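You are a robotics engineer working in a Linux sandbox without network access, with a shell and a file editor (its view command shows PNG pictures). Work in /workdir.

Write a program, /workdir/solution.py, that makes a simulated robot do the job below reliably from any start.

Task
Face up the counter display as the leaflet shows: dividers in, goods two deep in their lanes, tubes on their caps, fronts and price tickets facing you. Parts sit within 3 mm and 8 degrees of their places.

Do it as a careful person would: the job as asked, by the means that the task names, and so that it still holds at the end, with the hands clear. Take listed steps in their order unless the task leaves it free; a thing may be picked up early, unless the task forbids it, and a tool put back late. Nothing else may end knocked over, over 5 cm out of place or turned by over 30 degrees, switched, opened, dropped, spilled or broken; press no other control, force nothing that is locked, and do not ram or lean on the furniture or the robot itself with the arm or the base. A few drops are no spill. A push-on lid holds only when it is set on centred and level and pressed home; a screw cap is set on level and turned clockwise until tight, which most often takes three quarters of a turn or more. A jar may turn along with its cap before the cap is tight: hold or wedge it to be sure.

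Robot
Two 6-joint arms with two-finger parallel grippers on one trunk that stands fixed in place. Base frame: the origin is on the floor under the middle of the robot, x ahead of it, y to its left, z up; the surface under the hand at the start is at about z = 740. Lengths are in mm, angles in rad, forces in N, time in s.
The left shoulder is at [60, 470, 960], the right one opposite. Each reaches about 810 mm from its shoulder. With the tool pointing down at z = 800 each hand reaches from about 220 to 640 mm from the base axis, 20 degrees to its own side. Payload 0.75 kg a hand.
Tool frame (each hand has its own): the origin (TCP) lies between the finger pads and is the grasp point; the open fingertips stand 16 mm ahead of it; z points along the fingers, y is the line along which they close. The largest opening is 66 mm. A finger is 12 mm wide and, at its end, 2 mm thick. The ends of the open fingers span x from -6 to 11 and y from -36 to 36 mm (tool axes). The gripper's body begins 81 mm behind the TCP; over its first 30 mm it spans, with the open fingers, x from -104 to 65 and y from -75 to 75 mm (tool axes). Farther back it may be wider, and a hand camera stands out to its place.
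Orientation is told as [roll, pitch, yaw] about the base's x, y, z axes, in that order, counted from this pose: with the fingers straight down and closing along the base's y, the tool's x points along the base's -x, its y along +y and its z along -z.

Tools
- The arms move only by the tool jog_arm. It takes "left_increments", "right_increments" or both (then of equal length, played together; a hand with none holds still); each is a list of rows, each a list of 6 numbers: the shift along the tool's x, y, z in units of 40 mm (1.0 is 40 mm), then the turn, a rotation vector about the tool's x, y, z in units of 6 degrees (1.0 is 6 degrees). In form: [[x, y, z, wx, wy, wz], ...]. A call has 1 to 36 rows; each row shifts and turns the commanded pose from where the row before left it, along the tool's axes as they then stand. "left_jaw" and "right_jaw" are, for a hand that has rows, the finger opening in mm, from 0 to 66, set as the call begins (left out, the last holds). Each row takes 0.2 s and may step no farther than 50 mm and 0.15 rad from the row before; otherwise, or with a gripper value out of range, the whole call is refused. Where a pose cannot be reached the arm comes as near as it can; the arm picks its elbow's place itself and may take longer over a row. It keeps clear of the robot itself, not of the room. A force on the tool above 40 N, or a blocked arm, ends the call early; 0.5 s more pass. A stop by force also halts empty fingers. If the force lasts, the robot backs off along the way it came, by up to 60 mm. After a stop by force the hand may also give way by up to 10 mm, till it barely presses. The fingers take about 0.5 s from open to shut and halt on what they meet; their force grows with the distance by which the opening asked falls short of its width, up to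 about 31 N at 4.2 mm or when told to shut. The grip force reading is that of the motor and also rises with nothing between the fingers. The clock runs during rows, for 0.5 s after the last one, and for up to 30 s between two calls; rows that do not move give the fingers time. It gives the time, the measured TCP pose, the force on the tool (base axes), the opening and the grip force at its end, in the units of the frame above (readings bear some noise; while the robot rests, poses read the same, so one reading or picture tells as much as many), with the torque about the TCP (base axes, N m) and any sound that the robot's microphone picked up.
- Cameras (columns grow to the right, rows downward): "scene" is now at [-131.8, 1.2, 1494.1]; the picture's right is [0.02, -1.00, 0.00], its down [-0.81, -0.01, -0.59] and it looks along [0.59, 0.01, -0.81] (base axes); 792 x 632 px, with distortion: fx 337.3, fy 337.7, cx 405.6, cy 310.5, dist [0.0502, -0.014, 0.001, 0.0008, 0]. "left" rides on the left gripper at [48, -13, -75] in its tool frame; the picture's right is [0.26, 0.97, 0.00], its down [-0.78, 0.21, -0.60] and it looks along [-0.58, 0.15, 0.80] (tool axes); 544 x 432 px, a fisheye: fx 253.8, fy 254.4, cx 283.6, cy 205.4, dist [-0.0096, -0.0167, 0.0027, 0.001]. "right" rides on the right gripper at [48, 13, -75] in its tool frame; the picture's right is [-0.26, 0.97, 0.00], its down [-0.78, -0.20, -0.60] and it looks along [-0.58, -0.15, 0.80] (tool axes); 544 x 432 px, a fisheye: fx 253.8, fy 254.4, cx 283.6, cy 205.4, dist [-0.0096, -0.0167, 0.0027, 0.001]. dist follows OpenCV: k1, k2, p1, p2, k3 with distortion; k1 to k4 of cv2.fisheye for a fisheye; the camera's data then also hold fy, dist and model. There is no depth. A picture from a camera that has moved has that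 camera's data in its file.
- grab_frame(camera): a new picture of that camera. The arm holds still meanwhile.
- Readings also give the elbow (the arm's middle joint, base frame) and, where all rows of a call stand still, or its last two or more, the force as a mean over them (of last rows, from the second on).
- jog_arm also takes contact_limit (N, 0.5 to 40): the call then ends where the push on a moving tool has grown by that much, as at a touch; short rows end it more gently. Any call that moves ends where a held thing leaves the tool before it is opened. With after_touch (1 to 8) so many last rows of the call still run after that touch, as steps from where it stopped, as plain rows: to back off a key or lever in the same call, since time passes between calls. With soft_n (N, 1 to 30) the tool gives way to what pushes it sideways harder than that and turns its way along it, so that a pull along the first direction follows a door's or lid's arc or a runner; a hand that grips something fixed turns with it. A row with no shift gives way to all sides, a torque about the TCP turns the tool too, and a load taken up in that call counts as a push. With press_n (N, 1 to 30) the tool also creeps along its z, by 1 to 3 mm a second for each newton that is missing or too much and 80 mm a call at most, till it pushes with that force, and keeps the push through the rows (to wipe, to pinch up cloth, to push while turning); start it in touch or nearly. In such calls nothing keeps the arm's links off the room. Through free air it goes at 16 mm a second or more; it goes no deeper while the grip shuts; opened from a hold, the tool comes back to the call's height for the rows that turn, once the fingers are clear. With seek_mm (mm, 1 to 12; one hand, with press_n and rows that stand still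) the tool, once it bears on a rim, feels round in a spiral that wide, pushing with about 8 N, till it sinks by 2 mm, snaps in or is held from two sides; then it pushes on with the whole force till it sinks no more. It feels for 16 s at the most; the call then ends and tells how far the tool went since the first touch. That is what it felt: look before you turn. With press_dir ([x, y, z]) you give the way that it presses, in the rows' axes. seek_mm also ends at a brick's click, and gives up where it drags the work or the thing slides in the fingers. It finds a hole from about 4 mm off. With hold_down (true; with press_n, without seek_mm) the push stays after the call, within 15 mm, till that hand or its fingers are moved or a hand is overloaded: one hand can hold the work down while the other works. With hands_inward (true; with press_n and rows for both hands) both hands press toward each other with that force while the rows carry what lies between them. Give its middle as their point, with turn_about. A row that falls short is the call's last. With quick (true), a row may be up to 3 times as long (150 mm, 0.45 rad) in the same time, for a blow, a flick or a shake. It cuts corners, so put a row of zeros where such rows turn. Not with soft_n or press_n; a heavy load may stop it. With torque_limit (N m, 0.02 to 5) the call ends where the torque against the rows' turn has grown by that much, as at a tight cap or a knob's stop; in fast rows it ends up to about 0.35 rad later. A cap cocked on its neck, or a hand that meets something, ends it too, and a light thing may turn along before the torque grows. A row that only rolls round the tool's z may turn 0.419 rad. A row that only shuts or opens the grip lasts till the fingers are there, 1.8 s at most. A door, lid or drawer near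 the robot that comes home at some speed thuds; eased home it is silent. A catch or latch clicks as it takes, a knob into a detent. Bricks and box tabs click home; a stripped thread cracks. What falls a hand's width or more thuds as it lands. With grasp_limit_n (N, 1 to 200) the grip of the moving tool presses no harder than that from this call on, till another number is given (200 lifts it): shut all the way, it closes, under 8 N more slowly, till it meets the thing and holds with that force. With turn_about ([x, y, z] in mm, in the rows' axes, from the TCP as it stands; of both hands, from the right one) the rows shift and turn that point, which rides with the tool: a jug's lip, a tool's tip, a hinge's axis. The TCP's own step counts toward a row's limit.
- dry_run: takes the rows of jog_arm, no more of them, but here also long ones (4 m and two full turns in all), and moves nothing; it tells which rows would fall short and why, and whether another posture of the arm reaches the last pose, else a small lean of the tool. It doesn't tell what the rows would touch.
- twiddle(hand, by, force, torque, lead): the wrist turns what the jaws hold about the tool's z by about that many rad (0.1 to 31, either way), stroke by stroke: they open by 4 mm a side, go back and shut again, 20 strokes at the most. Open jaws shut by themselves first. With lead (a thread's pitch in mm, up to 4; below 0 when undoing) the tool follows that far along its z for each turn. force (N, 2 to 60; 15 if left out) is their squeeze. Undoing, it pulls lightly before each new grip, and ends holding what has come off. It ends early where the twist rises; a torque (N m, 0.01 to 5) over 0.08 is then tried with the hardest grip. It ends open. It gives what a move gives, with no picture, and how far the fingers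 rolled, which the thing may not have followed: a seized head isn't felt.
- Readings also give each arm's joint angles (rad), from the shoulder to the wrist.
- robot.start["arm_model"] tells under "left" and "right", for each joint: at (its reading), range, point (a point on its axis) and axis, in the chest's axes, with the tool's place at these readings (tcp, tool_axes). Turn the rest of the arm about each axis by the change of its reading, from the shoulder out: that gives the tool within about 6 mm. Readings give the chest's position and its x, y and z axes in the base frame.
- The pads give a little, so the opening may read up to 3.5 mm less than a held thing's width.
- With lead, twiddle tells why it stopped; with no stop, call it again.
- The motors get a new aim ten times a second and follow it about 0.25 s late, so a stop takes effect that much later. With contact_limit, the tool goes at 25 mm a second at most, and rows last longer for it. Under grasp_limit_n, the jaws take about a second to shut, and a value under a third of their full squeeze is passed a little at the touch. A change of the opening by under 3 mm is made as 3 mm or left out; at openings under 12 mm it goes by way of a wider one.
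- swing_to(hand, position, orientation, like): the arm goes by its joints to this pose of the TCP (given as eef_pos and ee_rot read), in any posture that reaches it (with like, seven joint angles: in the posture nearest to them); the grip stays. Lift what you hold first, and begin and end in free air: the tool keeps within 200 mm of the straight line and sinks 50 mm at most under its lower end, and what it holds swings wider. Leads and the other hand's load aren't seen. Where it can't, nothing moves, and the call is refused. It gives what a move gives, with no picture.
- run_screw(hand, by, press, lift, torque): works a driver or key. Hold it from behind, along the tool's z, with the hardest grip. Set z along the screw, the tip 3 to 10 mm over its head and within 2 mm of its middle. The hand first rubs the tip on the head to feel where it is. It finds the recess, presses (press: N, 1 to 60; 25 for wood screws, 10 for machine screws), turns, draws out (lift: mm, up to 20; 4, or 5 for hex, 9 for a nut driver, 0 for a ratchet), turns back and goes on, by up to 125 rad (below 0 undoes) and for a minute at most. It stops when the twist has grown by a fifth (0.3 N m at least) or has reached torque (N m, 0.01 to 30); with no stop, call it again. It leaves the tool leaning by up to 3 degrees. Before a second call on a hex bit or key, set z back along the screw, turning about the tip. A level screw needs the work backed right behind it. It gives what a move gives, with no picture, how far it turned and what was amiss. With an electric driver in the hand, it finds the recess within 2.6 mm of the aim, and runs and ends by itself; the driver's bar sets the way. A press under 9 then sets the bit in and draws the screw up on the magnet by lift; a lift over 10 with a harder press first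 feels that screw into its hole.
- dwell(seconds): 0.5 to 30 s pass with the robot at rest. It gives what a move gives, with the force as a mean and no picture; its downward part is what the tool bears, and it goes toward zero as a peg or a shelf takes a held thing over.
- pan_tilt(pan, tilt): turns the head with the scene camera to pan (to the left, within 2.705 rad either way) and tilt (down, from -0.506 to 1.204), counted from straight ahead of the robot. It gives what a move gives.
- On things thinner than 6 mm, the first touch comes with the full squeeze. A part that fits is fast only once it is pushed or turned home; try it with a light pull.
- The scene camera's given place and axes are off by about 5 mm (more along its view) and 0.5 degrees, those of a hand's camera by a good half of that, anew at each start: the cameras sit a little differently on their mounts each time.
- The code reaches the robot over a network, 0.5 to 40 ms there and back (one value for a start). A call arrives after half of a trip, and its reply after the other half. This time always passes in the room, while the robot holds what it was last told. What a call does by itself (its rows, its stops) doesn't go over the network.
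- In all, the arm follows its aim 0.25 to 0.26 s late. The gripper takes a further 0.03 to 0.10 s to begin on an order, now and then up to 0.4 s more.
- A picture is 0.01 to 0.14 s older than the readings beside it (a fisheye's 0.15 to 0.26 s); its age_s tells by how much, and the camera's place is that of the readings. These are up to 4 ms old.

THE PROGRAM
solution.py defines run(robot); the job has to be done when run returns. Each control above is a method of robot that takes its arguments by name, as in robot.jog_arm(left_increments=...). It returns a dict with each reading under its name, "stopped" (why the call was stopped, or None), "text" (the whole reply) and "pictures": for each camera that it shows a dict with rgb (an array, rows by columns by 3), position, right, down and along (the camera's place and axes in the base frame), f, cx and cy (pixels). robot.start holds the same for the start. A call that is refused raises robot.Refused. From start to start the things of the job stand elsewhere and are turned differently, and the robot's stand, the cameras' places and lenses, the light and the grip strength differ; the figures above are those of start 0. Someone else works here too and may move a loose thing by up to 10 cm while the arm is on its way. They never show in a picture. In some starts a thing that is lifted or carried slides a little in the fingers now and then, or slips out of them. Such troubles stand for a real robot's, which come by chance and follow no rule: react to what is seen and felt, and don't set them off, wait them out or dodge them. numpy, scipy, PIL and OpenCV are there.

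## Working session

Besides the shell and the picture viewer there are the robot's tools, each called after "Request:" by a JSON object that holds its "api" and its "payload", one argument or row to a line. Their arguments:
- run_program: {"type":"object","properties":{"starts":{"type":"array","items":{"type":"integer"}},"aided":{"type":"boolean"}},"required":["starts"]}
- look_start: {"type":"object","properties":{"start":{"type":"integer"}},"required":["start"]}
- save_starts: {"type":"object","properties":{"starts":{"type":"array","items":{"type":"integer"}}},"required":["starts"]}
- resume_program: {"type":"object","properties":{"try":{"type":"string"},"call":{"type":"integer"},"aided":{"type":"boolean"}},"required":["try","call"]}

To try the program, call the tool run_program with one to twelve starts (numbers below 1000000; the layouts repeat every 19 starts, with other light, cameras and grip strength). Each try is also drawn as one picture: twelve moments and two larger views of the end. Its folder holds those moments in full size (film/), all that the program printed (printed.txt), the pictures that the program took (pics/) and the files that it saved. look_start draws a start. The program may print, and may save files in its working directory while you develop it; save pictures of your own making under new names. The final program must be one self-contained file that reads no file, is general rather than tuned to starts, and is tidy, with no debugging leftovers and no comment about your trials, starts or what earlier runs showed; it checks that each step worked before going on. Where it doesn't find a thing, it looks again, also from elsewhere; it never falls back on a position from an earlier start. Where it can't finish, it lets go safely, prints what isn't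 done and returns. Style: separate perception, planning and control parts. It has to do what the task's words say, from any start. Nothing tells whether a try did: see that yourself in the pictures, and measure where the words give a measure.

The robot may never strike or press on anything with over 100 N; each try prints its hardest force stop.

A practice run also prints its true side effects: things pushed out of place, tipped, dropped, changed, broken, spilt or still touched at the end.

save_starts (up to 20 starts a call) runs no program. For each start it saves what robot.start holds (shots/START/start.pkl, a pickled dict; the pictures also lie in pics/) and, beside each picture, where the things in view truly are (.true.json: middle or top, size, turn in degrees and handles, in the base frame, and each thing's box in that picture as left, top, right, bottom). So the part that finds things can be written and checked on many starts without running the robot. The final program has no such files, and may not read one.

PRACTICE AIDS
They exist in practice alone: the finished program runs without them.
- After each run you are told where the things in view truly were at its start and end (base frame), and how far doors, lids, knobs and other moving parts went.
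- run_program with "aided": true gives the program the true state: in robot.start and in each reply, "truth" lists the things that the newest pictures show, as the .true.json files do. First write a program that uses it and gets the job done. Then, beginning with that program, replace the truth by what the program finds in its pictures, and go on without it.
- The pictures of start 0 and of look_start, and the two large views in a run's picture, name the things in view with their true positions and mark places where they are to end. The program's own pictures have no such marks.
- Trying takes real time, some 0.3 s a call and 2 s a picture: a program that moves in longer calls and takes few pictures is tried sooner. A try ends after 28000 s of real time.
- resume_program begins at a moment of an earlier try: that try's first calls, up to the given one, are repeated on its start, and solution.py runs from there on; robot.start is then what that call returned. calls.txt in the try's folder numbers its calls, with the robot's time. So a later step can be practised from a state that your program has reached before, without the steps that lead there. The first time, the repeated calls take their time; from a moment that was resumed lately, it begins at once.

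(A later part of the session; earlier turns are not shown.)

```bash
cd /workdir && cat src/c_watch.py src/d_belief.py
```

```text
# ======================================================================
# Perception: searching a picture by colour
# ======================================================================

SURPRISE, MOTLEY = 9.0, 3.5


def tints(colours):
    """Brightness and a hue vector, such that shade changes mostly the first."""
    opponent = (colours @ OPPONENT.T).astype(np.float32)
    return np.concatenate([np.log(opponent[..., :1] + 30), opponent[..., 1:] / (opponent[..., :1] + 50)], -1)


def mismatch(seen, expected):
    """How unlike two tints are, in squared tolerances; a hue may be much paler or deeper than expected."""
    strength = np.hypot(expected[..., 1], expected[..., 2]) + 1e-6
    off = seen - expected
    along = (off[..., 1] * expected[..., 1] + off[..., 2] * expected[..., 2]) / strength
    across = (off[..., 1] * expected[..., 2] - off[..., 2] * expected[..., 1]) / strength
    return (off[..., 0] / 0.2) ** 2 + (along / (0.025 + 0.3 * strength)) ** 2 + (across / (0.022 + 0.08 * strength)) ** 2


def most_surprise(shape):
    return MOTLEY if shape.motley else SURPRISE


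@dataclass
class Sighting:
    """The best pose of a shape for each way of turning it, and how much of the picture each would explain."""
    poses: np.ndarray
    gains: np.ndarray
    quality: float
    share: float

    @property
    def pose(self):
        return self.poses.reshape(-1, 4, 4)[np.argmax(self.gains)]


class Search:
    """A picture read against the bodies that are known, to find what else it shows."""

    def __init__(self, view):
        self.view, self.layers = view, {}
        self.grid = view.grid(2) - 0.5
        self.depth = self.surprise = None

    @cached_property
    def seen(self):
        return tints(self.view.rgb * self.view.gain)

    @cached_property
    def rays(self):
        return self.view.rays(self.grid.reshape(-1, 2))

    @cached_property
    def inside(self):
        return self.view.shows(self.view.grid(1), 2)

    def layer(self, body):
        key = body, body.pose.tobytes()
        if key not in self.layers:
            eye, rotation = self.view.pose[:3, 3], body.pose[:3, :3]
            depth, paint, normal = body.shape.cast((eye - body.pose[:3, 3]) @ rotation, self.rays @ rotation)
            hit = np.flatnonzero(np.isfinite(depth))
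            self.layers[key] = hit, depth[hit], lit(paint[hit], normal[hit] @ rotation[2])
        return self.layers[key]

    def against(self, bodies):
        """Note how far away these bodies are at each pixel, and how badly they explain its colour."""
        count = len(self.rays)
        depth, colour, most = np.full(count, 1e4), np.tile(WALL_COLOUR, (count, 1)), np.full(count, MOTLEY)
        for body in bodies:
            hit, far, paint = self.layer(body)
            nearer = far < depth[hit]
            hit = hit[nearer]
            depth[hit], colour[hit], most[hit] = far[nearer], paint[nearer], most_surprise(body.shape)

        def image(values, method):
            small = values.reshape(*self.grid.shape[:2], -1).astype(np.float32)
            return cv2.resize(small, self.inside.shape[::-1], interpolation=method)
        self.depth = image(depth, cv2.INTER_NEAREST) * self.inside
        self.surprise = np.minimum(mismatch(self.seen, tints(image(colour, cv2.INTER_LINEAR))), image(most, cv2.INTER_NEAREST))
        return self

    def lookup(self, points):
        """The pixels of points, and whether they are in plain view."""
        column, row = np.moveaxis(np.clip(np.rint(self.view.pixels(points)), 0, np.array(self.inside.shape[::-1]) - 1).astype(int), -1, 0)
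        return (row, column), self.depth[row, column] > np.linalg.norm(points - self.view.pose[:3, 3], axis=-1) - 12

    def score(self, shape, poses, count):
        """For each pose: how much better the picture is explained with the shape there, and its area in view, and in all."""
        points, normals, paint, area = shape.swatches
        points, normals = transform(poses, points[:count]), normals[:count] @ np.swapaxes(poses[..., :3, :3], -1, -2)
        weight = np.maximum(np.sum(normals * unit(self.view.pose[:3, 3] - points), -1), 0) * area / points.shape[-2]
        at, shown = self.lookup(points)
        gain = self.surprise[at] - np.minimum(mismatch(self.seen[at], tints(lit(paint[:count], normals[..., 2]))), most_surprise(shape))
        return np.sum(weight * shown * gain, -1), np.sum(weight * shown, -1), np.sum(weight, -1)

    def locate(self, shape, spots, ways, step):
        """Where a shape fits best, given spots on a grid of that step and the ways in which it may rest on a spot."""
        turned = ways.reshape(-1, 4, 4)
        for trials, count, keep in ((turned[::min(1 + len(turned) // 12, 3)], 80, 25), (turned, 200, 1)):
            gains = np.array([self.score(shape, shifted(trial, spots), count)[0] for trial in trials])
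            spots = spots[np.argsort(-gains.max(0))[:keep]] if keep > 1 else spots[gains.argmax(1)]
        poses = shifted(turned, spots)
        for size in (0.6 * step, 0.3 * step, 0.15 * step):
            poses = shifted(poses[:, None], corners((-size, 0, size), (-size, 0, size), (0,)))
            poses = poses[np.arange(len(poses)), self.score(shape, poses, 700)[0].argmax(1)]
        gains, shown, whole = self.score(shape, poses, 2500)
        best = np.argmax(gains)
        return Sighting(poses.reshape(ways.shape), gains.reshape(ways.shape[:-2]), gains[best] / max(shown[best], 1), shown[best] / whole[best])


# ======================================================================
# Perception: what is where
# ======================================================================

RESTING = np.array([1, 1, 0.02, 0.0003, 0.0003, 0.015])
SLOTTED = np.array([0.2, 0.5, 0.6, 0.015, 0.025, 0.004])
FREE = np.array([1, 1, 1, 0.015, 0.015, 0.015])
PINCHED = np.array([1, 0.25, 1, 0.004, 0.02, 0.004])
BARELY_SEEN, FAIRLY_SEEN, WELL_SEEN = 0.28, 0.38, 0.5
MOST_ASKEW = 6 * DEG
PICTURE_NOISE = np.array([0.12, 0.12, 0.12, 0.001, 0.001, 0.001])


def freedom(thing):
    """The ways in which a thing may have moved a little: on its foot, in a slot, or between the fingers."""
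    if thing.carrier is None:
        return np.diag(SLOTTED if thing.kind in TICKETS else FREE if thing.place and thing.place.depth else RESTING)
    lever = np.cross(np.eye(3), thing.local[:3, 3]).T
    return np.block([[np.eye(3), lever], [np.zeros((3, 3)), np.eye(3)]]) * PINCHED


class Belief:
    """A Kalman filter over all that is uncertain. Each owner keeps its own mean and is nudged from here."""

    def __init__(self):
        self.rows, self.covariance = {}, np.zeros((0, 0))

    def reset(self, owner, spread):
        if owner not in self.rows:
            self.rows[owner] = len(self.covariance) + np.arange(len(spread))
            self.covariance = np.pad(self.covariance, (0, len(spread)))
        self.loosen(owner, spread, np.zeros(len(spread)))

    def loosen(self, owner, spread, keep=None):
        """Add doubt, given as standard deviations or as a matrix whose columns are ways to move."""
        rows = self.rows[owner]
        if keep is not None:
            self.covariance[rows] *= keep[:, None]
            self.covariance[:, rows] *= keep
        modes = np.diag(spread) if spread.ndim == 1 else spread
        self.covariance[np.ix_(rows, rows)] += modes @ modes.T

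    def project(self, slopes):
        """The map from the state to the owners' pose errors, and their covariance as one picture sees them."""
        projection = np.zeros((6 * len(slopes), len(self.covariance)))
        for index, (owner, slope) in enumerate(slopes.items()):
            projection[6 * index:6 * index + 6, self.rows[owner]] = slope
        return projection, projection @ self.covariance @ projection.T + np.diag(np.tile(PICTURE_NOISE ** 2, len(slopes)))

    def absorb(self, projection, before, fit):
        gain = np.linalg.solve(before, projection @ self.covariance).T
        self.covariance -= gain @ (before - fit.covariance) @ gain.T
        self.covariance = (self.covariance + self.covariance.T) / 2
        step = gain @ fit.x
        for owner, rows in self.rows.items():
            owner.nudge(step[rows])


class HandSense:
    """Where a hand and its camera truly are: the motors' readings plus errors learned from pictures.

    The errors are the joints' zeros, their bending under load, a shift and turn of the tool, a shift and
    tilt of the shoulder, and a passing part that is forgotten as the arm moves.
    """
    DOUBT = np.r_[0.012, 0.012, 0.018, 0.04, 0.03, 0.05, 0.001, 0.005, 0.006, 0.006, [1.0] * 3, [0.004] * 3,
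                  [2.5] * 3, [0.002] * 2, 0.0015, 0.0015, 0.002, 0.003, 0.003, 0.003]
    range, learns = 430.0, True

    def __init__(self, hand, belief):
        self.name, self.model, self.belief = hand, Kinematics(hand), belief
        self.errors, self.payload = np.zeros(len(self.DOUBT)), 0.0
        self.motors = self.last_seen = np.zeros(6)
        self.body = Body(hand_shape(WIDE_OPEN), pose())
        self.mount = pose()
        belief.reset(self, self.DOUBT)

    def effects(self, q):
        """How each error shows in the joint angles."""
        tool, slope, none = self.model.tool(q), self.model.jacobian(q), np.zeros((3, 3))
        tilts = np.vstack([np.cross(np.eye(3)[:2], tool[:3, 3] - self.model.shoulder).T, np.eye(3)[:, :2]])
        twists = np.c_[np.block([[tool[:3, :3], none], [none, tool[:3, :3]]]), np.eye(6)[:, :3], tilts]
        weighted = slope.T * [1, 1, 1, 4e4, 4e4, 4e4]
        return np.c_[np.eye(6), np.diag(self.model.torques(q, self.payload))[:, 1:5],
                     np.linalg.solve(weighted @ slope + 30 * np.eye(6), weighted @ twists), np.eye(6)]

    def motors_for(self, q):
        """The readings at which the arm truly has a posture."""
        return q - self.effects(q) @ self.errors

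    def update(self):
        self.q = self.motors
        for _ in range(2):
            self.q = self.motors + self.q - self.motors_for(self.q)
        self.body.local = self.model.tool(self.q)

    def nudge(self, step):
        self.errors += step
        self.update()

    def age(self):
        """Forget the passing errors as far as the arm has moved since its last picture."""
        keep = np.ones(len(self.DOUBT))
        keep[-6:] = 0.97 * np.exp(-np.linalg.norm(self.motors - self.last_seen) / 0.6)
        self.belief.loosen(self, self.DOUBT * np.sqrt(1.00002 - keep ** 2), keep)
        self.last_seen = self.motors
        self.nudge(self.errors * (keep - 1))

    def slope(self):
        return self.model.jacobian(self.q) @ self.effects(self.q)

    def bodies(self, q=None):
        """The arm and its fingers as they are, or as they would be in a posture."""
        if q is None:
            return [self.model.body(self.q), self.body]
        return [self.model.body(q), Body(self.body.shape, self.model.tool(q))]

    def find_mount(self, picture, reading):
        """Place the camera on the hand by the open fingers in its picture."""
        view, fingers = View(picture), Body(hand_shape(WIDE_OPEN), pose())
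        view.gain = np.full(3, 190 / np.percentile(view.rgb, 85))
        told = inverse(reading) @ view.pose

        def place(x):
            view.pose = nudged(told, x)
        align([(view, [fingers], [fingers])], place, np.diag(np.repeat([2.0, 0.003], 3) ** 2), 0, (2, 1.5, 1, 0.5, 0.2, 0))
        self.mount = view.pose


class HeadSense:
    """Where the scene camera truly is. Once it no longer learns, its pictures only tell whether things are still there."""
    name, mount, range, learns = "scene", pose(), np.inf, True

    def __init__(self, view, belief):
        self.body = Body(Shape([block((-1, 1), (-1, 1), (-9, -8), BLACK, False)]), view.pose)
        self.nudge = self.body.nudge
        belief.reset(self, np.repeat([5.0, 0.009], 3))

    def age(self):
        pass

    @staticmethod
    def slope():
        return np.eye(6)


class Scene:
    """The display, the things and the rest of the table as the pictures have shown them."""

    def __init__(self):
        self.belief = Belief()
        self.hands = [HandSense(hand, self.belief) for hand in SIDES]
        self.display = Body(DISPLAY, standing(380, 0, TABLE_Z))
        self.table = Body(TABLE, pose(), self.display)
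        self.backdrop = [Body(CARTONS, pose(), self.display)]
        self.things = [Thing(kind.shape, pose(), kind=kind, missing=True) for kind in STOCK]

    def bodies(self, but=()):
        """All that has to be kept clear of."""
        return [body for body in [self.display, self.table] + self.backdrop + self.things if body not in but]

    def present(self, but=()):
        """All that pictures should show."""
        return self.bodies([*but] + [thing for thing in self.things if thing.missing])

    def where(self, place):
        return self.display.pose @ place.local

    def sits_well(self, thing, tolerance=3.0):
        """Whether a placed thing is within so many mm of its place and square to it. A groove or slot holds it in line."""
        off = inverse(self.where(thing.place)) @ thing.pose
        if max(abs(wrap(yaw_of(off), thing.kind.period)), tilt_of(off)) > MOST_ASKEW:
            return False
        return off[2, 3] < 2.5 if thing.place.depth else np.linalg.norm(off[:2, 3]) < tolerance

    def settle(self, body, at, spread):
        """Believe a body to be at a pose, within so many mm, whatever was believed before."""
        body.local = at
        self.belief.reset(body, spread * (freedom(body) if isinstance(body, Thing) else RESTING * [1, 1, 1, 1, 1, 0.15]))

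    def take(self, thing, sense, grasp, twist):
        """Believe a thing to be in a hand: shifted to the fingers' middle and, unless it is round, lying flat on them."""
        thing.hand_over(sense.body)
        local = thing.local @ standing(0, 0, 0, twist)
        pinch = transform(local, grasp.pose[:3, 3])
        swivel = np.zeros(3) if thing.kind.round else np.cross(local[:3, :3] @ grasp.pose[:3, 1], (0, 1, 0))
        thing.local = nudged(local, np.r_[0, -pinch[1], 0, swivel], pinch)
        thing.place, thing.votes, thing.looks, sense.payload = None, None, 0, thing.kind.mass
        self.belief.reset(thing, 1.5 * freedom(thing))

    def leave(self, thing, sense, at, place):
        """Believe a thing to have left a hand and to rest at a pose."""
        thing.carrier, thing.place, sense.payload = None, place, 0.0
        self.settle(thing, at, 2)

    def fit(self, sense, view, tracked, bodies, search):
        """Align a picture with the models; the scene itself stays as it is."""
        senses = [sense] + [hand for hand in self.hands if hand is not sense and any(b.carrier is hand.body for b in tracked)]
        movers = [each.body for each in senses] + tracked
        origins = [body.local for body in movers]
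        projection, covariance = self.belief.project({each: each.slope() for each in senses} | {body: np.eye(6) for body in tracked})

        def place(x):
            for body, origin, step in zip(movers, origins, x.reshape(-1, 6)):
                body.local = nudged(origin, step)
            view.pose = sense.body.pose @ sense.mount
        fit = align([(view, tracked, bodies)], place, covariance, search, (1, 0.6, 0.3, 0.15, 0, 0) if search else (2.2, 1, 0.4, 0, 0))
        place(0 * fit.x)
        return projection, covariance, fit

    def can_track(self, body, sense, view):
        """A held tube is too near its hand's camera; a divider edge-on and low over the deck cannot be told from a groove."""
        if body is self.display or body.kind is not DIVIDER:
            return body.carrier is not sense.body or not body.kind.round
        return (abs(transform(inverse(body.pose), view.pose[:3, 3])[1]) > 60 or body.pose[2, 3] < self.table.pose[2, 3] + 10
                or DISPLAY.hull.distance(transform(inverse(self.display.pose), body.pose[:3, 3])) > 30)

    def observe(self, sense, view, others=()):
        """Learn from a picture. Gives for each body that should show clearly how well it does."""
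        sense.age()
        view.pose = sense.body.pose @ sense.mount
        bodies = self.present() + [sense.body, *others]
        balance(view, bodies)
        near = [b for b in [self.display] + [thing for thing in self.things if sense.learns or thing.is_loose]
                if b in bodies and np.linalg.norm(b.centre - view.pose[:3, 3]) < sense.range + b.shape.radius]
        tracked = [b for b in near if self.can_track(b, sense, view) and len(expected_edges(view, b, bodies).points) >= 10]
        for body in tracked:
            if body is not self.display:
                self.belief.loosen(body, 0.15 * freedom(body))
        seen = {}
        while tracked:
            tries = [self.fit(sense, view, tracked, bodies, 0)]
            if overall(tries[0][2]) < 0.6:
                tries.append(self.fit(sense, view, tracked, bodies, 40))
            projection, covariance, fit = max(tries, key=lambda result: overall(result[2]))
            seen.update({b: fit.support[b] for b in tracked if fit.count[b] >= 20})
            if not sense.learns:
                break
            if min(fit.support.values()) >= FAIRLY_SEEN:
                self.belief.absorb(projection, covariance, fit)
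                break
            tracked = [b for b in tracked if fit.support[b] >= FAIRLY_SEEN]
        view.pose = sense.body.pose @ sense.mount
        return seen


def overall(fit):
    return sum(fit.support[b] * n for b, n in fit.count.items()) / max(sum(fit.count.values()), 1)
```

```bash
cd /workdir && cat src/d_finder.py src/e_paths.py
```

```text
# ======================================================================
# Perception: finding things
# ======================================================================

CLEAR_LEAD, PRINT_LEAD = 3000.0, 400.0
CLOSE_RANGE = 480.0
BARE_TABLE = Body(Shape([block((200, 1000), (-1000, 1000), (700, TABLE_Z), TABLE_COLOUR)]), pose())


def spot_grid(xs, ys, step):
    return corners(np.arange(xs[0], xs[1] + 1, step), np.arange(ys[0], ys[1] + 1, step), (0,))


def print_lead(thing):
    """By how much a thing's prints speak for the way round that it is believed to be."""
    return thing.facing[0] - thing.facing[1:].max() if len(thing.shape.marks) else np.inf


def is_sure(thing):
    """Whether a thing has been seen from close by, and no other way of turning it fits the pictures nearly as well."""
    if thing.missing or not thing.confirmed or print_lead(thing) < PRINT_LEAD:
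        return False
    if thing.votes is None:
        return True
    count = len(thing.votes)
    rivals = np.abs(wrap(np.arange(count) - np.argmax(thing.votes), count)) > 2
    return thing.votes.max() - thing.votes[rivals].max() > CLEAR_LEAD


class Finder:
    """Finds the display and the things in pictures, and notices when a thing is no longer where it was."""

    def __init__(self, scene):
        self.scene = scene

    def find_display(self, sense, view):
        """Look for the display, and the leaflet behind it, in a picture of the whole table."""
        scene = self.scene
        balance(view, [Body(TABLE, standing(380, 0, TABLE_Z))])
        spots = spot_grid((260, 520), (-460, 460), 20) + TABLE_Z * UP
        found = Search(view).against([BARE_TABLE]).locate(DISPLAY, spots, pose(turn_z(np.linspace(-0.3, 0.3, 7))), 20)
        scene.settle(scene.display, found.pose, 15)
        if found.quality < 2 or scene.observe(sense, view).get(scene.display, 0) < 0.6:
            return False
        spots = transform(scene.display.pose, spot_grid((340, 560), (-260, 260), 20))
        found = Search(view).against(scene.present()).locate(LEAFLET, spots, pose(turn_z(np.linspace(-0.45, 0.45, 15))), 20)
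        leaflet = Body(LEAFLET, found.pose)

        def place(x):
            leaflet.local = nudged(found.pose, x)
        align([(view, [leaflet], scene.present() + [leaflet])], place, np.diag((12 * RESTING * [1, 1, 1, 1, 1, 0.3]) ** 2))
        leaflet.hand_over(scene.display)
        scene.backdrop.append(leaflet)
        return True

    def look(self, sense, view, others=(), thorough=False, suspects=()):
        """Learn from a picture. Loose things that fit it badly are checked on; if thorough, all that are not sure.

        The suspects may have shifted more than usual.
        """
        scene, search = self.scene, Search(view)
        seen = scene.observe(sense, view, others)
        before = [(thing.local, thing.missing) for thing in scene.things]
        for thing in sorted(scene.things, key=lambda thing: thing.missing):
            around, support = scene.present(but=[thing]) + [sense.body, *others], seen.get(thing)
            if thing in suspects and thing in seen:
                support = self.refit(view, thing, around, support)
            if thing.is_loose and (seen.get(thing, 1) < WELL_SEEN and support < WELL_SEEN or thorough and not is_sure(thing)):
                self.check(search.against(around), thing, support)
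            elif thing in suspects and thing in seen and thing.place is thing.carrier is None and support < BARELY_SEEN:
                thing.missing, thing.looks = True, 0
            if thing.missing and (thorough or thing in seen):
                self.seek(search.against(around), thing)
        if any(thing.local is not local or thing.missing != missing for thing, (local, missing) in zip(scene.things, before)):
            seen = scene.observe(sense, view, others)
        for thing in scene.things:
            if view.fisheye and seen.get(thing, 0) >= FAIRLY_SEEN and np.linalg.norm(thing.centre - view.pose[:3, 3]) < CLOSE_RANGE:
                thing.confirmed |= seen[thing] >= WELL_SEEN
                if thing.carrier is None and print_lead(thing) < 6 * PRINT_LEAD:
                    self.face(view, thing, scene.present() + [sense.body, *others])
        return seen

    def refit(self, view, thing, around, support):
        """Fit a thing anew, up to a centimetre off; it is believed there if that clearly betters its support, which is given."""
        origin, modes, bodies = thing.local, freedom(thing), around + [thing]
        far, fits = nudged(origin, best_step(view, expected_edges(view, thing, bodies), 12 * modes)), []
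        for start, handicap in ((origin, 0.0), (far, 0.05)):
            def place(x):
                thing.local = nudged(start, x)
            fits.append((align([(view, [thing], bodies)], place, 4 * modes @ modes.T).support[thing] - handicap, thing.local))
        best, found = max(fits, key=lambda fit: fit[0])
        thing.local = origin
        if best < max(support + 0.05, FAIRLY_SEEN):
            return support
        self.scene.settle(thing, found, 2)
        return best

    @staticmethod
    def face(view, thing, bodies):
        """Weigh by its prints which way round a thing is, and believe it to be the likeliest way."""
        if abs(unit(transform(inverse(thing.pose), view.pose[:3, 3]) - thing.shape.centre)[0]) < 0.3:
            return
        ways = thing.local @ thing.kind.twins[:len(thing.facing)]
        for index, way in enumerate(ways):
            thing.local = way
            thing.facing[index] += print_evidence(view, thing, bodies)
        best = np.argmax(thing.facing) if print_lead(thing) < -PRINT_LEAD / 2 else 0
        thing.local, thing.facing = ways[best], thing.facing[np.arange(len(ways)) ^ best]

    def adopt(self, thing, at, votes, spread=5.0):
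        """Believe a thing to be where a search has found it, which a closer look has yet to confirm."""
        thing.missing, thing.confirmed, thing.place, thing.looks = False, False, None, 0
        self.scene.settle(thing, at, spread)
        thing.votes, thing.facing = votes, np.zeros(len(thing.stance))

    def check(self, search, thing, support):
        """Weigh how a loose thing is turned and whether it was moved. support: how well its edges fit, if any show."""
        gain, shown, whole = search.score(thing.shape, thing.pose, 2500)
        if shown < 0.45 * whole or search.view.fisheye and np.linalg.norm(thing.centre - search.view.pose[:3, 3]) > 1.3 * CLOSE_RANGE:
            return
        span, looks = 24 if support is None or support < WELL_SEEN else 4, thing.looks
        found = search.locate(thing.shape, thing.spot + spot_grid((-span, span), (-span, span), 8), thing.stance, 8)
        moved = np.linalg.norm(transform(found.pose, thing.shape.centre) - thing.centre) > 10 or thing.turn_from(found.pose) > 0.4
        if span > 4 and (moved or not thing.confirmed) and found.gains.max() > max(gain + CLEAR_LEAD, 0.5 * shown):
            self.adopt(thing, found.pose, found.gains.max(0))
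        elif gain < 0.5 * shown and (not thing.confirmed if support is None else support < BARELY_SEEN):
            thing.missing, looks = True, 0
        elif thing.votes is not None:
            thing.votes = thing.votes + found.gains.max(0)
            yaw = np.argmax(thing.votes)
            best = found.poses[np.argmax(found.gains[:, yaw]), yaw]
            if thing.turn_from(best) > 0.4:
                self.adopt(thing, best, thing.votes)
        thing.looks = looks

    def seek(self, search, thing):
        """Look for a missing thing: a ticket in the rack, anything else all over the table. What is lost may have fallen over."""
        scene, shape, finds = self.scene, thing.shape, []
        if thing.kind in TICKETS:
            poses = scene.display.pose @ standing(0, np.array(RACK_Y), RACK_Z)
            gains, shown, whole = search.score(shape, poses, 2500)
            best = np.argmax(gains)
            if gains[best] > 1.5 * shown[best] and shown[best] > 0.35 * whole[best]:
                self.adopt(thing, poses[best], None, 1)
            return
        spots = spot_grid((TABLE_X[0] + 12, 420), (TABLE_Y[0] + 12, TABLE_Y[1] - 12), 10)
        spots = transform(scene.display.pose, spots[DISPLAY.hull.distance(spots + 10 * UP) > 3])
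        for ways in thing.kind.stances[:None if thing.was_seen else 1]:
            middle = transform(ways[0, 0], shape.centre)
            at, shown = search.lookup(spots[:, None] + np.c_[[0.3, 1.0, 1.4, 1.7]] * middle)
            likely = spots[(search.surprise[at] * shown).max(1) > 3]
            found = search.locate(shape, likely, ways, 10) if len(likely) else None
            if found is not None and found.quality > 1.5 and found.share > 0.35:
                finds.append(found)
        if finds:
            found = max(finds, key=lambda find: find.gains.max())
            self.adopt(thing, found.pose, found.gains.max(0))


# ======================================================================
# Planning: paths
# ======================================================================

@dataclass
class Mover:
    """An arm, its finger gap and what it holds, among obstacles."""
    arm: Kinematics
    bodies: list
    gap: float = WIDE_OPEN
    load: Cloud = None
    in_hand: np.ndarray = None

    def clearance(self, q, limit=30.0):
        """The least room that arm, hand and load have in each of a stack of postures, up to a limit."""
        elbow, wrist, tool, _ = self.arm.links(np.atleast_2d(q))
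        shoulder = self.arm.shoulder
        balls = np.stack([shoulder + (elbow - shoulder) * t for t in (0.4, 0.6, 0.8, 1)]
                         + [elbow + (wrist - elbow) * t for t in (0.15, 0.3, 0.45, 0.6, 0.75, 0.88, 1)]
                         + [wrist + 40 * tool[:, :3, 2]], 1)
        least = np.full(len(tool), float(limit))
        for body in self.bodies:
            hull = body.shape.hull
            local = transform(inverse(body.pose), balls)
            at, ball = np.nonzero(np.linalg.norm(local - hull.centre, axis=-1) < hull.radius + ARM_RADII + limit)
            if len(at):
                np.minimum.at(least, at, hull.distance(local[at, ball]) - ARM_RADII[ball])
        parts = [(hand_cloud(self.arm.hand, round(self.gap)), tool)]
        if self.load is not None:
            parts.append((self.load, tool @ self.in_hand))
        for cloud, poses in parts:
            least = np.minimum(least, cloud.clearance(poses, self.bodies + [ROBOT_BASE], limit))
            apart = np.linalg.norm(transform(poses, cloud.centres)[:, :, None] - balls[:, None, :6], axis=-1)
            least = np.minimum(least, (apart - cloud.radii[:, None] - ARM_RADII[:6]).min((1, 2)) + 15)
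        return least

    def tilt(self, q):
        return tilt_of(self.arm.tool(q) @ self.in_hand) if self.load is not None else np.zeros(len(q))

    def passable(self, a, b, room, tilt):
        """Whether the straight way between two postures keeps so much room; less will do near its ends."""
        count = 3 + int(np.abs(b - a) @ [35, 35, 25, 12, 18, 9])
        part = np.linspace(0, 1, count)
        way = a + part[:, None] * (b - a)
        if self.tilt(way).max() > tilt:
            return False
        ends = self.clearance(way[[0, -1]], room) - 2
        needed = np.minimum(room - 2, np.minimum(ends[0] + 40 * part, ends[1] + 40 * (1 - part)))
        return all(np.all(self.clearance(way[k::4], room) >= needed[k::4]) for k in (2, 0, 1, 3) if k < count)

    def roomiest(self, q, tools):
        """Of some tool poses, the one to which a short straight line leads with good room; None if there is none."""
        options = []
        for tool in tools:
            line = self.arm.line(q, tool)
            if line is not None:
                room = self.clearance(line)
                options.append((min(room.min(), 9) + room.mean() / 4 - 3 * np.abs(line[-1] - q).max(), tool))
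        return max(options, key=lambda option: option[0], default=(0, None))[1]

    def waypoints(self, a, b, count, rng):
        """Random postures above the table with the tool turned much as at either end."""
        ends = self.arm.tool(np.array([a, b]))
        mix = rng.random((count, 1))
        places = ends[0, :3, 3] * mix + ends[1, :3, 3] * (1 - mix) + rng.normal(0, 1, (count, 3)) * [90, 90, 0]
        places[:, 2] = rng.uniform(ends[:, 2, 3].min(), 1220, count)
        scale = rng.choice([0.2, 0.8, 2.0], count)
        turns = turn_z(rng.normal(0, scale)) @ turn_y(rng.normal(0, 0.15, count)) @ turn_x(rng.normal(0, 0.15, count))
        q = self.arm.solve(pose(turns @ ends[rng.integers(2, size=count), :3, :3], places)).reshape(-1, 6)
        raised = np.array([a, b])[rng.integers(2, size=count // 5)]
        raised[:, 1:3] += rng.normal((-0.3, 0.1), 0.2, (len(raised), 2))
        q = np.vstack([q, raised])
        return q[self.arm.slack(q) > 0.03]

    def route(self, a, b, rng):
        """Postures to pass on the way from a to b, ending with b; None if none is found."""
        level = self.tilt(np.array([a, b])).max()
        for count, room, tilt in ((0, 28, 0.4), (100, 28, 0.4), (250, 22, 0.7), (400, 14, 1.2)):
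            nodes = np.array([a, b])
            if count:
                more = self.waypoints(a, b, count, rng)
                nodes = np.vstack([nodes, more[(self.clearance(more, room) >= room) & (self.tilt(more) < level + tilt)]])
            cost = np.linalg.norm((nodes[:, None] - nodes) * JOINT_WEIGHT, axis=-1)
            cost, passed = cost + 0.15 * cost ** 2 + 0.3, set()
            for _ in range(1 + count // 2):
                total, before = dijkstra(cost, indices=0, return_predecessors=True)
                if np.isinf(total[1]):
                    break
                chain = [1]
                while chain[0]:
                    chain.insert(0, before[chain[0]])
                for i, j in zip(chain, chain[1:]):
                    if (i, j) not in passed and not self.passable(nodes[i], nodes[j], room, level + tilt):
                        cost[i, j] = cost[j, i] = np.inf
                        break
                    passed.add((i, j))
                else:
                    return nodes[chain[1:]]
        return None
```

```bash
cd /workdir && cat src/f_plans.py
```

```text
# ======================================================================
# Planning: which hand takes what, how, and by way of which spots
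# ======================================================================

MODELS = tuple(Kinematics(hand) for hand in SIDES)
MARGIN = np.array([0.1, 0.05, 0.17, 0.1, 0.1, 0.1])
STANDOFF, HOP_COST, ORDER_WEIGHT = 90.0, 5.0, 2.5
LIFTS = (30.0, 56.0, 112.0)
TWISTS = np.array([-50, -35, -18, 18, 35, 50]) * DEG
SURE_TWIST = 20 * DEG
TICKET_LEANS = np.array([12, 15, 18, 21, 24]) * DEG
TICKET_BITE = 3.5
GRIP, OUTSIDE, ABOVE, GATE = 0, 4, 6, 8
SIGHT_LINES = 4000
ANY_THING = Shape([block(TABLE_X, TABLE_Y, (0, 205))])


def stations(tools, lift):
    """Tool poses on the empty hand's way from a grasp (up to OUTSIDE) and on the loaded hand's (up to GATE)."""
    back = np.array([0, 12, 28, 55, STANDOFF, 0, 0, 25, 50])[:, None]
    up = np.array([0, 0, 0, 0, 0, 0.5, 1, 1, 1])[:, None] * lift
    return shifted(tools[..., None, :, :], up * UP - back * tools[..., None, :3, 2])


def reach(tools, caution=1.0):
    """Postures for rows of tool poses, by arm and wrist bend, and the strain of each row."""
    q = np.swapaxes(np.stack([model.solve(tools) for model in MODELS]), -2, -3)
    room = np.minimum(q - JOINT_LOW, JOINT_HIGH - q).min(-2) / MARGIN
    room[..., 4] = np.minimum(room[..., 4], np.abs(q[..., 4]).min(-1) / 0.25)
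    easy = (room.min(-1) > caution) & (np.ptp(q, axis=-2).max(-1) < 1.5 - 0.3 * caution)
    return q, np.where(easy, np.sum(np.maximum(room, 1) ** -2.0, -1), np.inf)


@dataclass
class Visit:
    """A hand's visit to a pose of a thing: the postures at its stations, and how the thing is lifted and twisted."""
    arm: Kinematics
    pose: np.ndarray
    lift: float
    twist: float
    postures: np.ndarray


class Access:
    """The cheapest known visits to take or leave a thing somewhere, by arm, grasp and wrist bend.

    Visits that are much like a shunned one cost more.
    """

    def __init__(self, kind, shunned=()):
        self.kind, self.shunned = kind, shunned
        self.costs = np.full((2, len(kind.grasps), 2), np.inf)
        self.visits = np.empty(self.costs.shape, object)

    @property
    def least(self):
        return self.costs.min()

    @property
    def best(self):
        return self.visits.flat[np.argmin(self.costs)]

    def add(self, at, lift, bodies, twist=0.0, extra=0.0, caution=1.0):
        """Try all grasps on the thing at a pose, and keep the visits that are cheaper than those known."""
        kind, at_turned = self.kind, at @ standing(0, 0, 0, twist)
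        if kind.cloud.clearance(at[None], [body for body in bodies if isinstance(body, Thing)], 5)[0] < -6:
            return self
        tried = np.flatnonzero([grasp.steers or not twist for grasp in kind.grasps])
        q, costs = reach(stations(at_turned @ kind.tools[tried], lift), caution)
        costs += extra + np.array([kind.grasps[i].cost / 2 for i in tried])[:, None]
        for visit in self.shunned:
            arm = MODELS.index(visit.arm)
            apart = np.linalg.norm((q[arm, :, :, GRIP] - visit.postures[GRIP]) * JOINT_WEIGHT, axis=-1)
            costs[arm] += 4 * np.exp(-np.nan_to_num(apart / 0.25) ** 2)
        gaps = np.array([WIDE_OPEN if twist else kind.grasps[i].gap for i in tried])
        loose = [b for b in bodies if isinstance(b, Thing) and b.is_loose]
        fixed = [b for b in bodies if b not in loose]
        needed = min(1.5, kind.cloud.clearance(shifted(at, 3 * UP)[None], bodies, 5)[0] - 0.7) - 2 * (1 - caution)
        for arm, gap in itertools.product(range(2), set(gaps)):
            row, bend = np.nonzero((costs[arm] < self.costs[arm, tried]) & (gaps == gap)[:, None])
            if not len(row):
                continue
            ways, grasp = q[arm, row, bend], tried[row]
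            room = np.minimum(*[Mover(MODELS[arm], group, gap).clearance(ways.reshape(-1, 6), 25 + more) - more
                                for group, more in ((fixed, 0), (loose, 4 * caution))]).reshape(len(ways), -1).min(1)
            carried = MODELS[arm].tool(ways[:, OUTSIDE + 1:]) @ inverse(kind.tools[grasp, None])
            free = kind.cloud.clearance(carried.reshape(-1, 4, 4), bodies, 5).reshape(len(ways), -1).min(1) > needed
            total = costs[arm, row, bend] + np.where(free & (room > 3.5 * caution), (9.5 / np.maximum(room, 1)) ** 3, np.inf)
            for k in np.flatnonzero(total < self.costs[arm, grasp, bend]):
                index = arm, grasp[k], bend[k]
                self.costs[index], self.visits[index] = total[k], Visit(MODELS[arm], at, lift, twist, ways[k])
        return self


@dataclass
class Hop:
    """One carry of a thing: into its place, or else to a spot on the table, with a visit to the place ahead."""
    thing: Thing
    place: Place
    grasp: Grasp
    source: Visit
    target: Visit
    cost: float
    ahead: Visit = None


class Planner:
    def __init__(self, scene, rng):
        self.scene, self.rng = scene, rng
        self.spot_tables, self.entry_costs, self.shunned = {}, {}, []

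    def exit(self, thing, bodies):
        """The ways to take a thing from where it is."""
        access, local = Access(thing.kind, self.shunned), transform(inverse(self.scene.display.pose), thing.pose[:3, 3])
        steers = any(grasp.steers for grasp in thing.kind.grasps) and tilt_of(thing.pose) < 0.1
        for lift in LIFTS if DISPLAY.hull.distance(local) < 110 else LIFTS[:1]:
            access.add(thing.pose, lift, bodies, extra=(lift - LIFTS[0]) / 200)
            for twist in TWISTS if steers and access.least > 0.9 else ():
                access.add(thing.pose, lift, bodies, twist, 1 + (twist / 0.6) ** 2 + (lift - LIFTS[0]) / 200)
        return access

    def entry(self, place, bodies, kind=None, caution=1.0):
        """The ways to put a thing into its place. A ticket has to go in leaning, for the goods stand close behind."""
        access, at = Access(kind or place.kind, self.shunned), self.scene.where(place)
        if place.kind in TICKETS:
            for lean in TICKET_LEANS:
                leaning = at @ pose(turn_y(-lean), (place.depth - TICKET_BITE) * UP)
                access.add(leaning, place.lift, bodies, extra=(lean / 0.2) ** 2, caution=caution)
        else:
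            for yaw in np.arange(0, 2 * np.pi - 0.1, place.kind.period):
                access.add(at @ standing(0, 0, 0, yaw), place.lift, bodies, caution=caution)
        return access

    def spots(self, kind):
        """Upright poses all over the table, and the strain of each by arm and grasp."""
        if kind not in self.spot_tables:
            x, y, yaw = self.rng.uniform((TABLE_X[0] + 25, -560, -np.pi), (300, 560, np.pi), (5000, 3)).T
            x[::3] = self.rng.uniform(TABLE_X[0] + 25, -30, len(x[::3]))
            poses = self.scene.table.pose @ standing(x, y, 0, yaw)
            poses = poses[(np.abs(poses[:, 1, 3]) < 480) & (self.room_at(kind, poses, [self.scene.display]) > 12)][:1800]
            tools = [stations(part[:, None] @ kind.tools, LIFTS[0])[:, :, [GRIP, OUTSIDE]] for part in np.array_split(poses, 20)]
            strain = np.concatenate([reach(part)[1].min(-1) for part in tools], 1)
            self.spot_tables[kind] = poses, np.moveaxis(strain, 0, 1) + [grasp.cost / 2 for grasp in kind.grasps]
        return self.spot_tables[kind]

    def room_at(self, kind, poses, bodies):
        """How far a thing standing at each pose would be from other bodies and from the table's edge."""
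        inside = transform(inverse(self.scene.table.pose) @ poses, kind.shape.hull.points)
        edge = np.minimum(inside[..., 0] - TABLE_X[0], TABLE_Y[1] - np.abs(inside[..., 1])).min(1)
        return np.minimum(edge, kind.cloud.clearance(poses, [b for b in bodies if b is not self.scene.table], 70))

    def hop(self, thing, place, source, target, onward=0.0):
        """The best single carry between two accesses that does not tip the thing far on its way."""
        costs, hops = source.costs[..., None] + target.costs[:, :, None], []
        for arm, index, first, second in np.argwhere(np.isfinite(costs) & (costs < costs.min() + 6)):
            grasp, visits = source.kind.grasps[index], (source.visits[arm, index, first], target.visits[arm, index, second])
            way = np.linspace(*(visit.postures[GATE] for visit in visits), 9)
            tilts = tilt_of(MODELS[arm].tool(way) @ inverse(grasp.pose))
            swing = (tilts.max() - tilts[[0, -1]].max()) / (0.3 if grasp.steers else 0.55)
            cost = costs[arm, index, first, second] + 0.25 * np.linalg.norm((way[-1] - way[0]) * JOINT_WEIGHT) + swing ** 2
            if swing < 2 and not (place and abs(visits[0].twist) > SURE_TWIST):
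                hops.append(Hop(thing, place, grasp, *visits, cost + onward))
        return min(hops, key=lambda hop: hop.cost, default=None)

    def relay(self, thing, source, finish, bodies, allowed=None):
        """The first hop of the cheapest chain of spots. finish: the last hop's cost by arm and grasp.

        With allowed, a test of spots, the thing is only to be set aside on one that passes it.
        """
        poses, strain = self.spots(source.kind)
        room = self.room_at(thing.kind, poses, bodies)
        crowding = np.where((room > 14) & (allowed is None or allowed(poses)), (25 / np.maximum(room, 1)) ** 2, np.inf)
        poses, strain, crowding = (values[np.isfinite(crowding)] for values in (poses, strain, crowding))
        walk = np.linalg.norm(poses[:, :3, 3] - thing.pose[:3, 3], axis=1) / 400
        start, checked = source.costs.min(-1), {}
        for _ in range(80 if len(poses) else 0):
            last = (strain + finish).min((1, 2)) + crowding
            middle = strain + last[:, None, None] + HOP_COST
            before = (strain + middle.min(0)).min((1, 2)) + crowding
            onward = np.minimum(last, before)
            if allowed is not None:
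                onward = crowding + 0.5 * np.minimum(onward, 20)
            total = (strain + start).min((1, 2)) + onward + walk
            chain = [np.argmin(total)]
            if np.isinf(total[chain[0]]):
                return None
            if allowed is None and before[chain[0]] < last[chain[0]]:
                chain.append(np.argmin((middle + strain[chain[0]]).min((1, 2))))
            unchecked = [spot for spot in chain if spot not in checked]
            if unchecked:
                checked[unchecked[0]] = Access(source.kind, self.shunned).add(poses[unchecked[0]], LIFTS[0], bodies)
                strain[unchecked[0]] = np.maximum(checked[unchecked[0]].costs.min(-1) - 0.3, 0)
                continue
            hop = self.hop(thing, None, source, checked[chain[0]], onward[chain[0]] + HOP_COST)
            if hop is not None:
                return hop
            crowding[chain[0]] = np.inf
        return None

    def outlook(self, filled, waiting):
        """The least cost of entering all waiting places, in the best order, once others are filled."""
        costs = []
        for place in waiting:
            beside = frozenset(p for p in filled if np.linalg.norm(p.local[:2, 3] - place.local[:2, 3]) < 125)
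            if (place, beside) not in self.entry_costs:
                bodies = [self.scene.display, *self.scene.backdrop] + [Body(p.kind.shape, self.scene.where(p)) for p in beside]
                self.entry_costs[place, beside] = self.entry(place, bodies).costs.min(initial=40)
            costs.append(self.entry_costs[place, beside] + self.outlook(filled | {place}, waiting - {place}))
        return min(costs, default=0.0)

    def first_hops(self, jobs, ignored=()):
        """For pairs of a thing and a place, the first hop of a way that brings it there; cheapest first."""
        filled, waiting = {thing.place for thing in self.scene.things} - {None}, {place for _, place in jobs}
        hops, others = [], []
        for thing, place in jobs:
            bodies = self.scene.bodies(but=(thing, *ignored))
            source, target = self.exit(thing, bodies), self.entry(place, bodies)
            if np.isinf(source.least + target.least):
                continue
            later = ORDER_WEIGHT * self.outlook(filled | {place}, waiting - {place}) + (ORDER_WEIGHT - 1) * target.least
            hops += filter(None, [self.hop(thing, place, source, target, later)])
            if thing.kind not in TICKETS:
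                others.append((source.least + target.least + later, thing, source, target, later, bodies))
        for least, thing, source, target, later, bodies in sorted(others, key=lambda job: job[0]):
            if least + HOP_COST + 2 < min((hop.cost for hop in hops), default=np.inf):
                hop = self.relay(thing, source, target.costs.min(-1) + later, bodies)
                hops += [replace(hop, ahead=target.best)] if hop else []
        return sorted(hops, key=lambda hop: hop.cost)

    def aside(self, thing, keep_off):
        """A hop that sets a thing down in the open, well away from some points."""
        bodies = self.scene.bodies(but=[thing])
        place = next(p for p in PLACES[::-1] if p.kind is thing.kind)

        def allowed(poses):
            x, y, _ = transform(inverse(self.scene.display.pose), poses[:, :3, 3]).T
            apart = np.linalg.norm(poses[:, None, :2, 3] - keep_off[:, :2], axis=-1).min(1)
            return (apart > 150) & ((x < 0) | (np.abs(y) > 300))
        return self.relay(thing, self.exit(thing, bodies), self.entry(place, [self.scene.display]).costs.min(-1), bodies, allowed)

    def clearing_hop(self, wanted):
        """A hop that sets aside a loose thing which is in the way of a wanted hop, or of the one after it."""
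        visits = [visit for visit in (wanted.source, wanted.target, wanted.ahead) if visit]
        room = {thing: min(Mover(visit.arm, [thing]).clearance(visit.postures).min() for visit in visits)
                for thing in self.scene.things if thing.is_loose and thing is not wanted.thing}
        blockers = sorted((thing for thing in room if room[thing] < 13), key=room.get)
        links = [visit.arm.links(visit.postures) for visit in visits]
        swept = np.vstack([np.linspace(wrists, tools[:, :3, 3], 5).reshape(-1, 3) for _, wrists, tools, _ in links])
        hop = next(filter(None, (self.aside(thing, swept) for thing in blockers)), None)
        return hop and replace(hop, cost=wanted.cost + len(blockers) * (HOP_COST + 1))

    def shut_in(self):
        """The loose goods that would be hard to take once the rows are filled."""
        scene = self.scene
        bare = [scene.display, scene.table, *scene.backdrop]
        rows = [Body(place.kind.shape, scene.where(place)) for place in PLACES if place.kind in GOODS]
        near = [thing for thing in scene.things if thing.is_loose and thing.kind in GOODS
                and np.linalg.norm(transform(inverse(scene.display.pose), thing.pose[:3, 3]) - (200, 0, 0)) < 290]
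        return [thing for thing in near if self.exit(thing, bare + rows).least > self.exit(thing, bare).least + 4]

    def next_hop(self, jobs):
        """The best next move toward the jobs; None if nothing can be done."""
        hops = self.first_hops(jobs)
        best = hops[0].cost if hops else np.inf
        if jobs[0][1].step == 2:
            for thing in self.shut_in():
                own = [hop for hop in hops if hop.thing is thing]
                hop = own[0] if own and own[0].cost < best + HOP_COST else self.aside(thing, thing.pose[None, :3, 3])
                if hop is not None:
                    return hop
        filled = {thing.place for thing in self.scene.things} - {None}
        if best > ORDER_WEIGHT * self.outlook(filled, {place for _, place in jobs}) + HOP_COST + 3:
            for wanted in self.first_hops(jobs, [thing for thing in self.scene.things if thing.is_loose])[:3]:
                if wanted.cost + HOP_COST + 1 < min((hop.cost for hop in hops), default=np.inf):
                    hops += filter(None, [self.clearing_hop(wanted)])
        return min(hops, key=lambda hop: hop.cost, default=None)

    def onward(self, hop, q):
        """How a hop goes on from a posture, with the thing as it really sits in the fingers: as planned, or else to any spot.

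        A ticket does not stand by itself.
        """
        thing, bodies = hop.thing, self.scene.bodies(but=[hop.thing])
        kind = replace(thing.kind, grasps=[replace(hop.grasp, pose=inverse(thing.local))])
        source, here = Access(kind), (MODELS.index(hop.source.arm), 0, int(q[4] < 0))
        source.costs[here], source.visits[here] = 0, replace(hop.source, postures=np.tile(q, (GATE + 1, 1)))
        if hop.place:
            target = self.entry(hop.place, bodies, kind, 0.5)
        else:
            target = Access(kind).add(hop.target.pose, hop.target.lift, bodies, caution=0.5)
        planned = self.hop(thing, hop.place, source, target)
        if planned or thing.kind in TICKETS:
            return planned
        return self.relay(thing, source, np.zeros((2, 1)), bodies, lambda poses: np.ones(len(poses), bool))

    def viewpoints(self, sense, point, around, tilt, far):
        """Postures from which a hand's camera sees a point along some of the lines of sight given by angles and length."""
        sight = turn_z(around) @ turn_y(np.pi - tilt) @ turn_z(self.rng.uniform(-np.pi, np.pi, SIGHT_LINES))
        cameras = pose(sight @ turn_x(self.rng.uniform(-0.35, 0.05, SIGHT_LINES)), point - far[:, None] * sight[..., 2])
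        q = sense.model.solve(cameras @ inverse(sense.mount))
        q = q[(sense.model.slack(q) > 0.12) & (np.abs(q[..., 4]) > 0.3)]
        return q, (sense.model.tool(q) @ sense.mount)[:, :3, 3]

    def first_free(self, sense, postures, others=()):
        """The first of some postures that keeps well clear of the scene, and above all things while any is still about."""
        scene = self.scene
        about = any(thing.missing or thing.is_loose for thing in scene.things)
        mover = Mover(sense.model, [*scene.bodies(), *others] + about * [Body(ANY_THING, scene.table.pose)])
        for part in np.array_split(postures, 1 + len(postures) // 100):
            free = part[mover.clearance(part, 30) >= 30] if len(part) else part
            if len(free):
                return free[0]
        return None

    def vantage(self, sense, point, distance=280.0, azimuth=None):
        """A posture close to its present one from which a hand's camera sees a point."""
        draw = partial(self.rng.uniform, size=SIGHT_LINES)
        around = draw(-np.pi, np.pi) if azimuth is None else azimuth + draw(-0.4, 0.4)
        q, eyes = self.viewpoints(sense, point, around, draw(0 if azimuth is None else 0.55, 0.95), draw(0.75, 1.7) * distance)
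        cost = np.linalg.norm((q - sense.q) * JOINT_WEIGHT, axis=-1) + 2 * np.abs(np.linalg.norm(eyes - point, axis=1) / distance - 1)
        return self.first_free(sense, q[np.argsort(cost)])

    def lookout(self, sense, holder, thing, visit):
        """A posture from which the idle hand's camera sees much of a thing as it is put down, across the holding fingers."""
        draw, point = partial(self.rng.uniform, size=SIGHT_LINES), transform(visit.pose, thing.shape.centre)
        q, eyes = self.viewpoints(sense, point, draw(-np.pi, np.pi), draw(0.5, 1.35), draw(0.5, 1) * sense.range)
        arms = [holder.bodies(posture) for posture in visit.postures[[GRIP, OUTSIDE, ABOVE, GATE]]]
        points, normals, _, _ = thing.shape.swatches
        blinds, far, shown = self.scene.present(but=[thing]) + arms[0], np.linalg.norm(eyes - point, axis=1), np.zeros(len(q))
        for start, normal in zip(transform(visit.pose, points[:60]), normals[:60] @ visit.pose[:3, :3].T):
            rays = unit(eyes - start)
            depths = [b.shape.hull.cast(transform(inverse(b.pose), start), rays @ b.pose[:3, :3])[0] for b in blinds]
            shown += (np.min(depths, 0) > far) * np.maximum(rays @ normal, 0) / 60
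        worth = shown / far * (0.3 + np.abs(unit(eyes - point) @ visit.arm.tool(visit.postures[GRIP])[:3, 1]))
        order = np.argsort(0.15 * np.linalg.norm((q - sense.q) * JOINT_WEIGHT, axis=-1) - np.log(worth + 1e-9))
        return self.first_free(sense, q[order[shown[order] > 0.04]], sum(arms, []))
```

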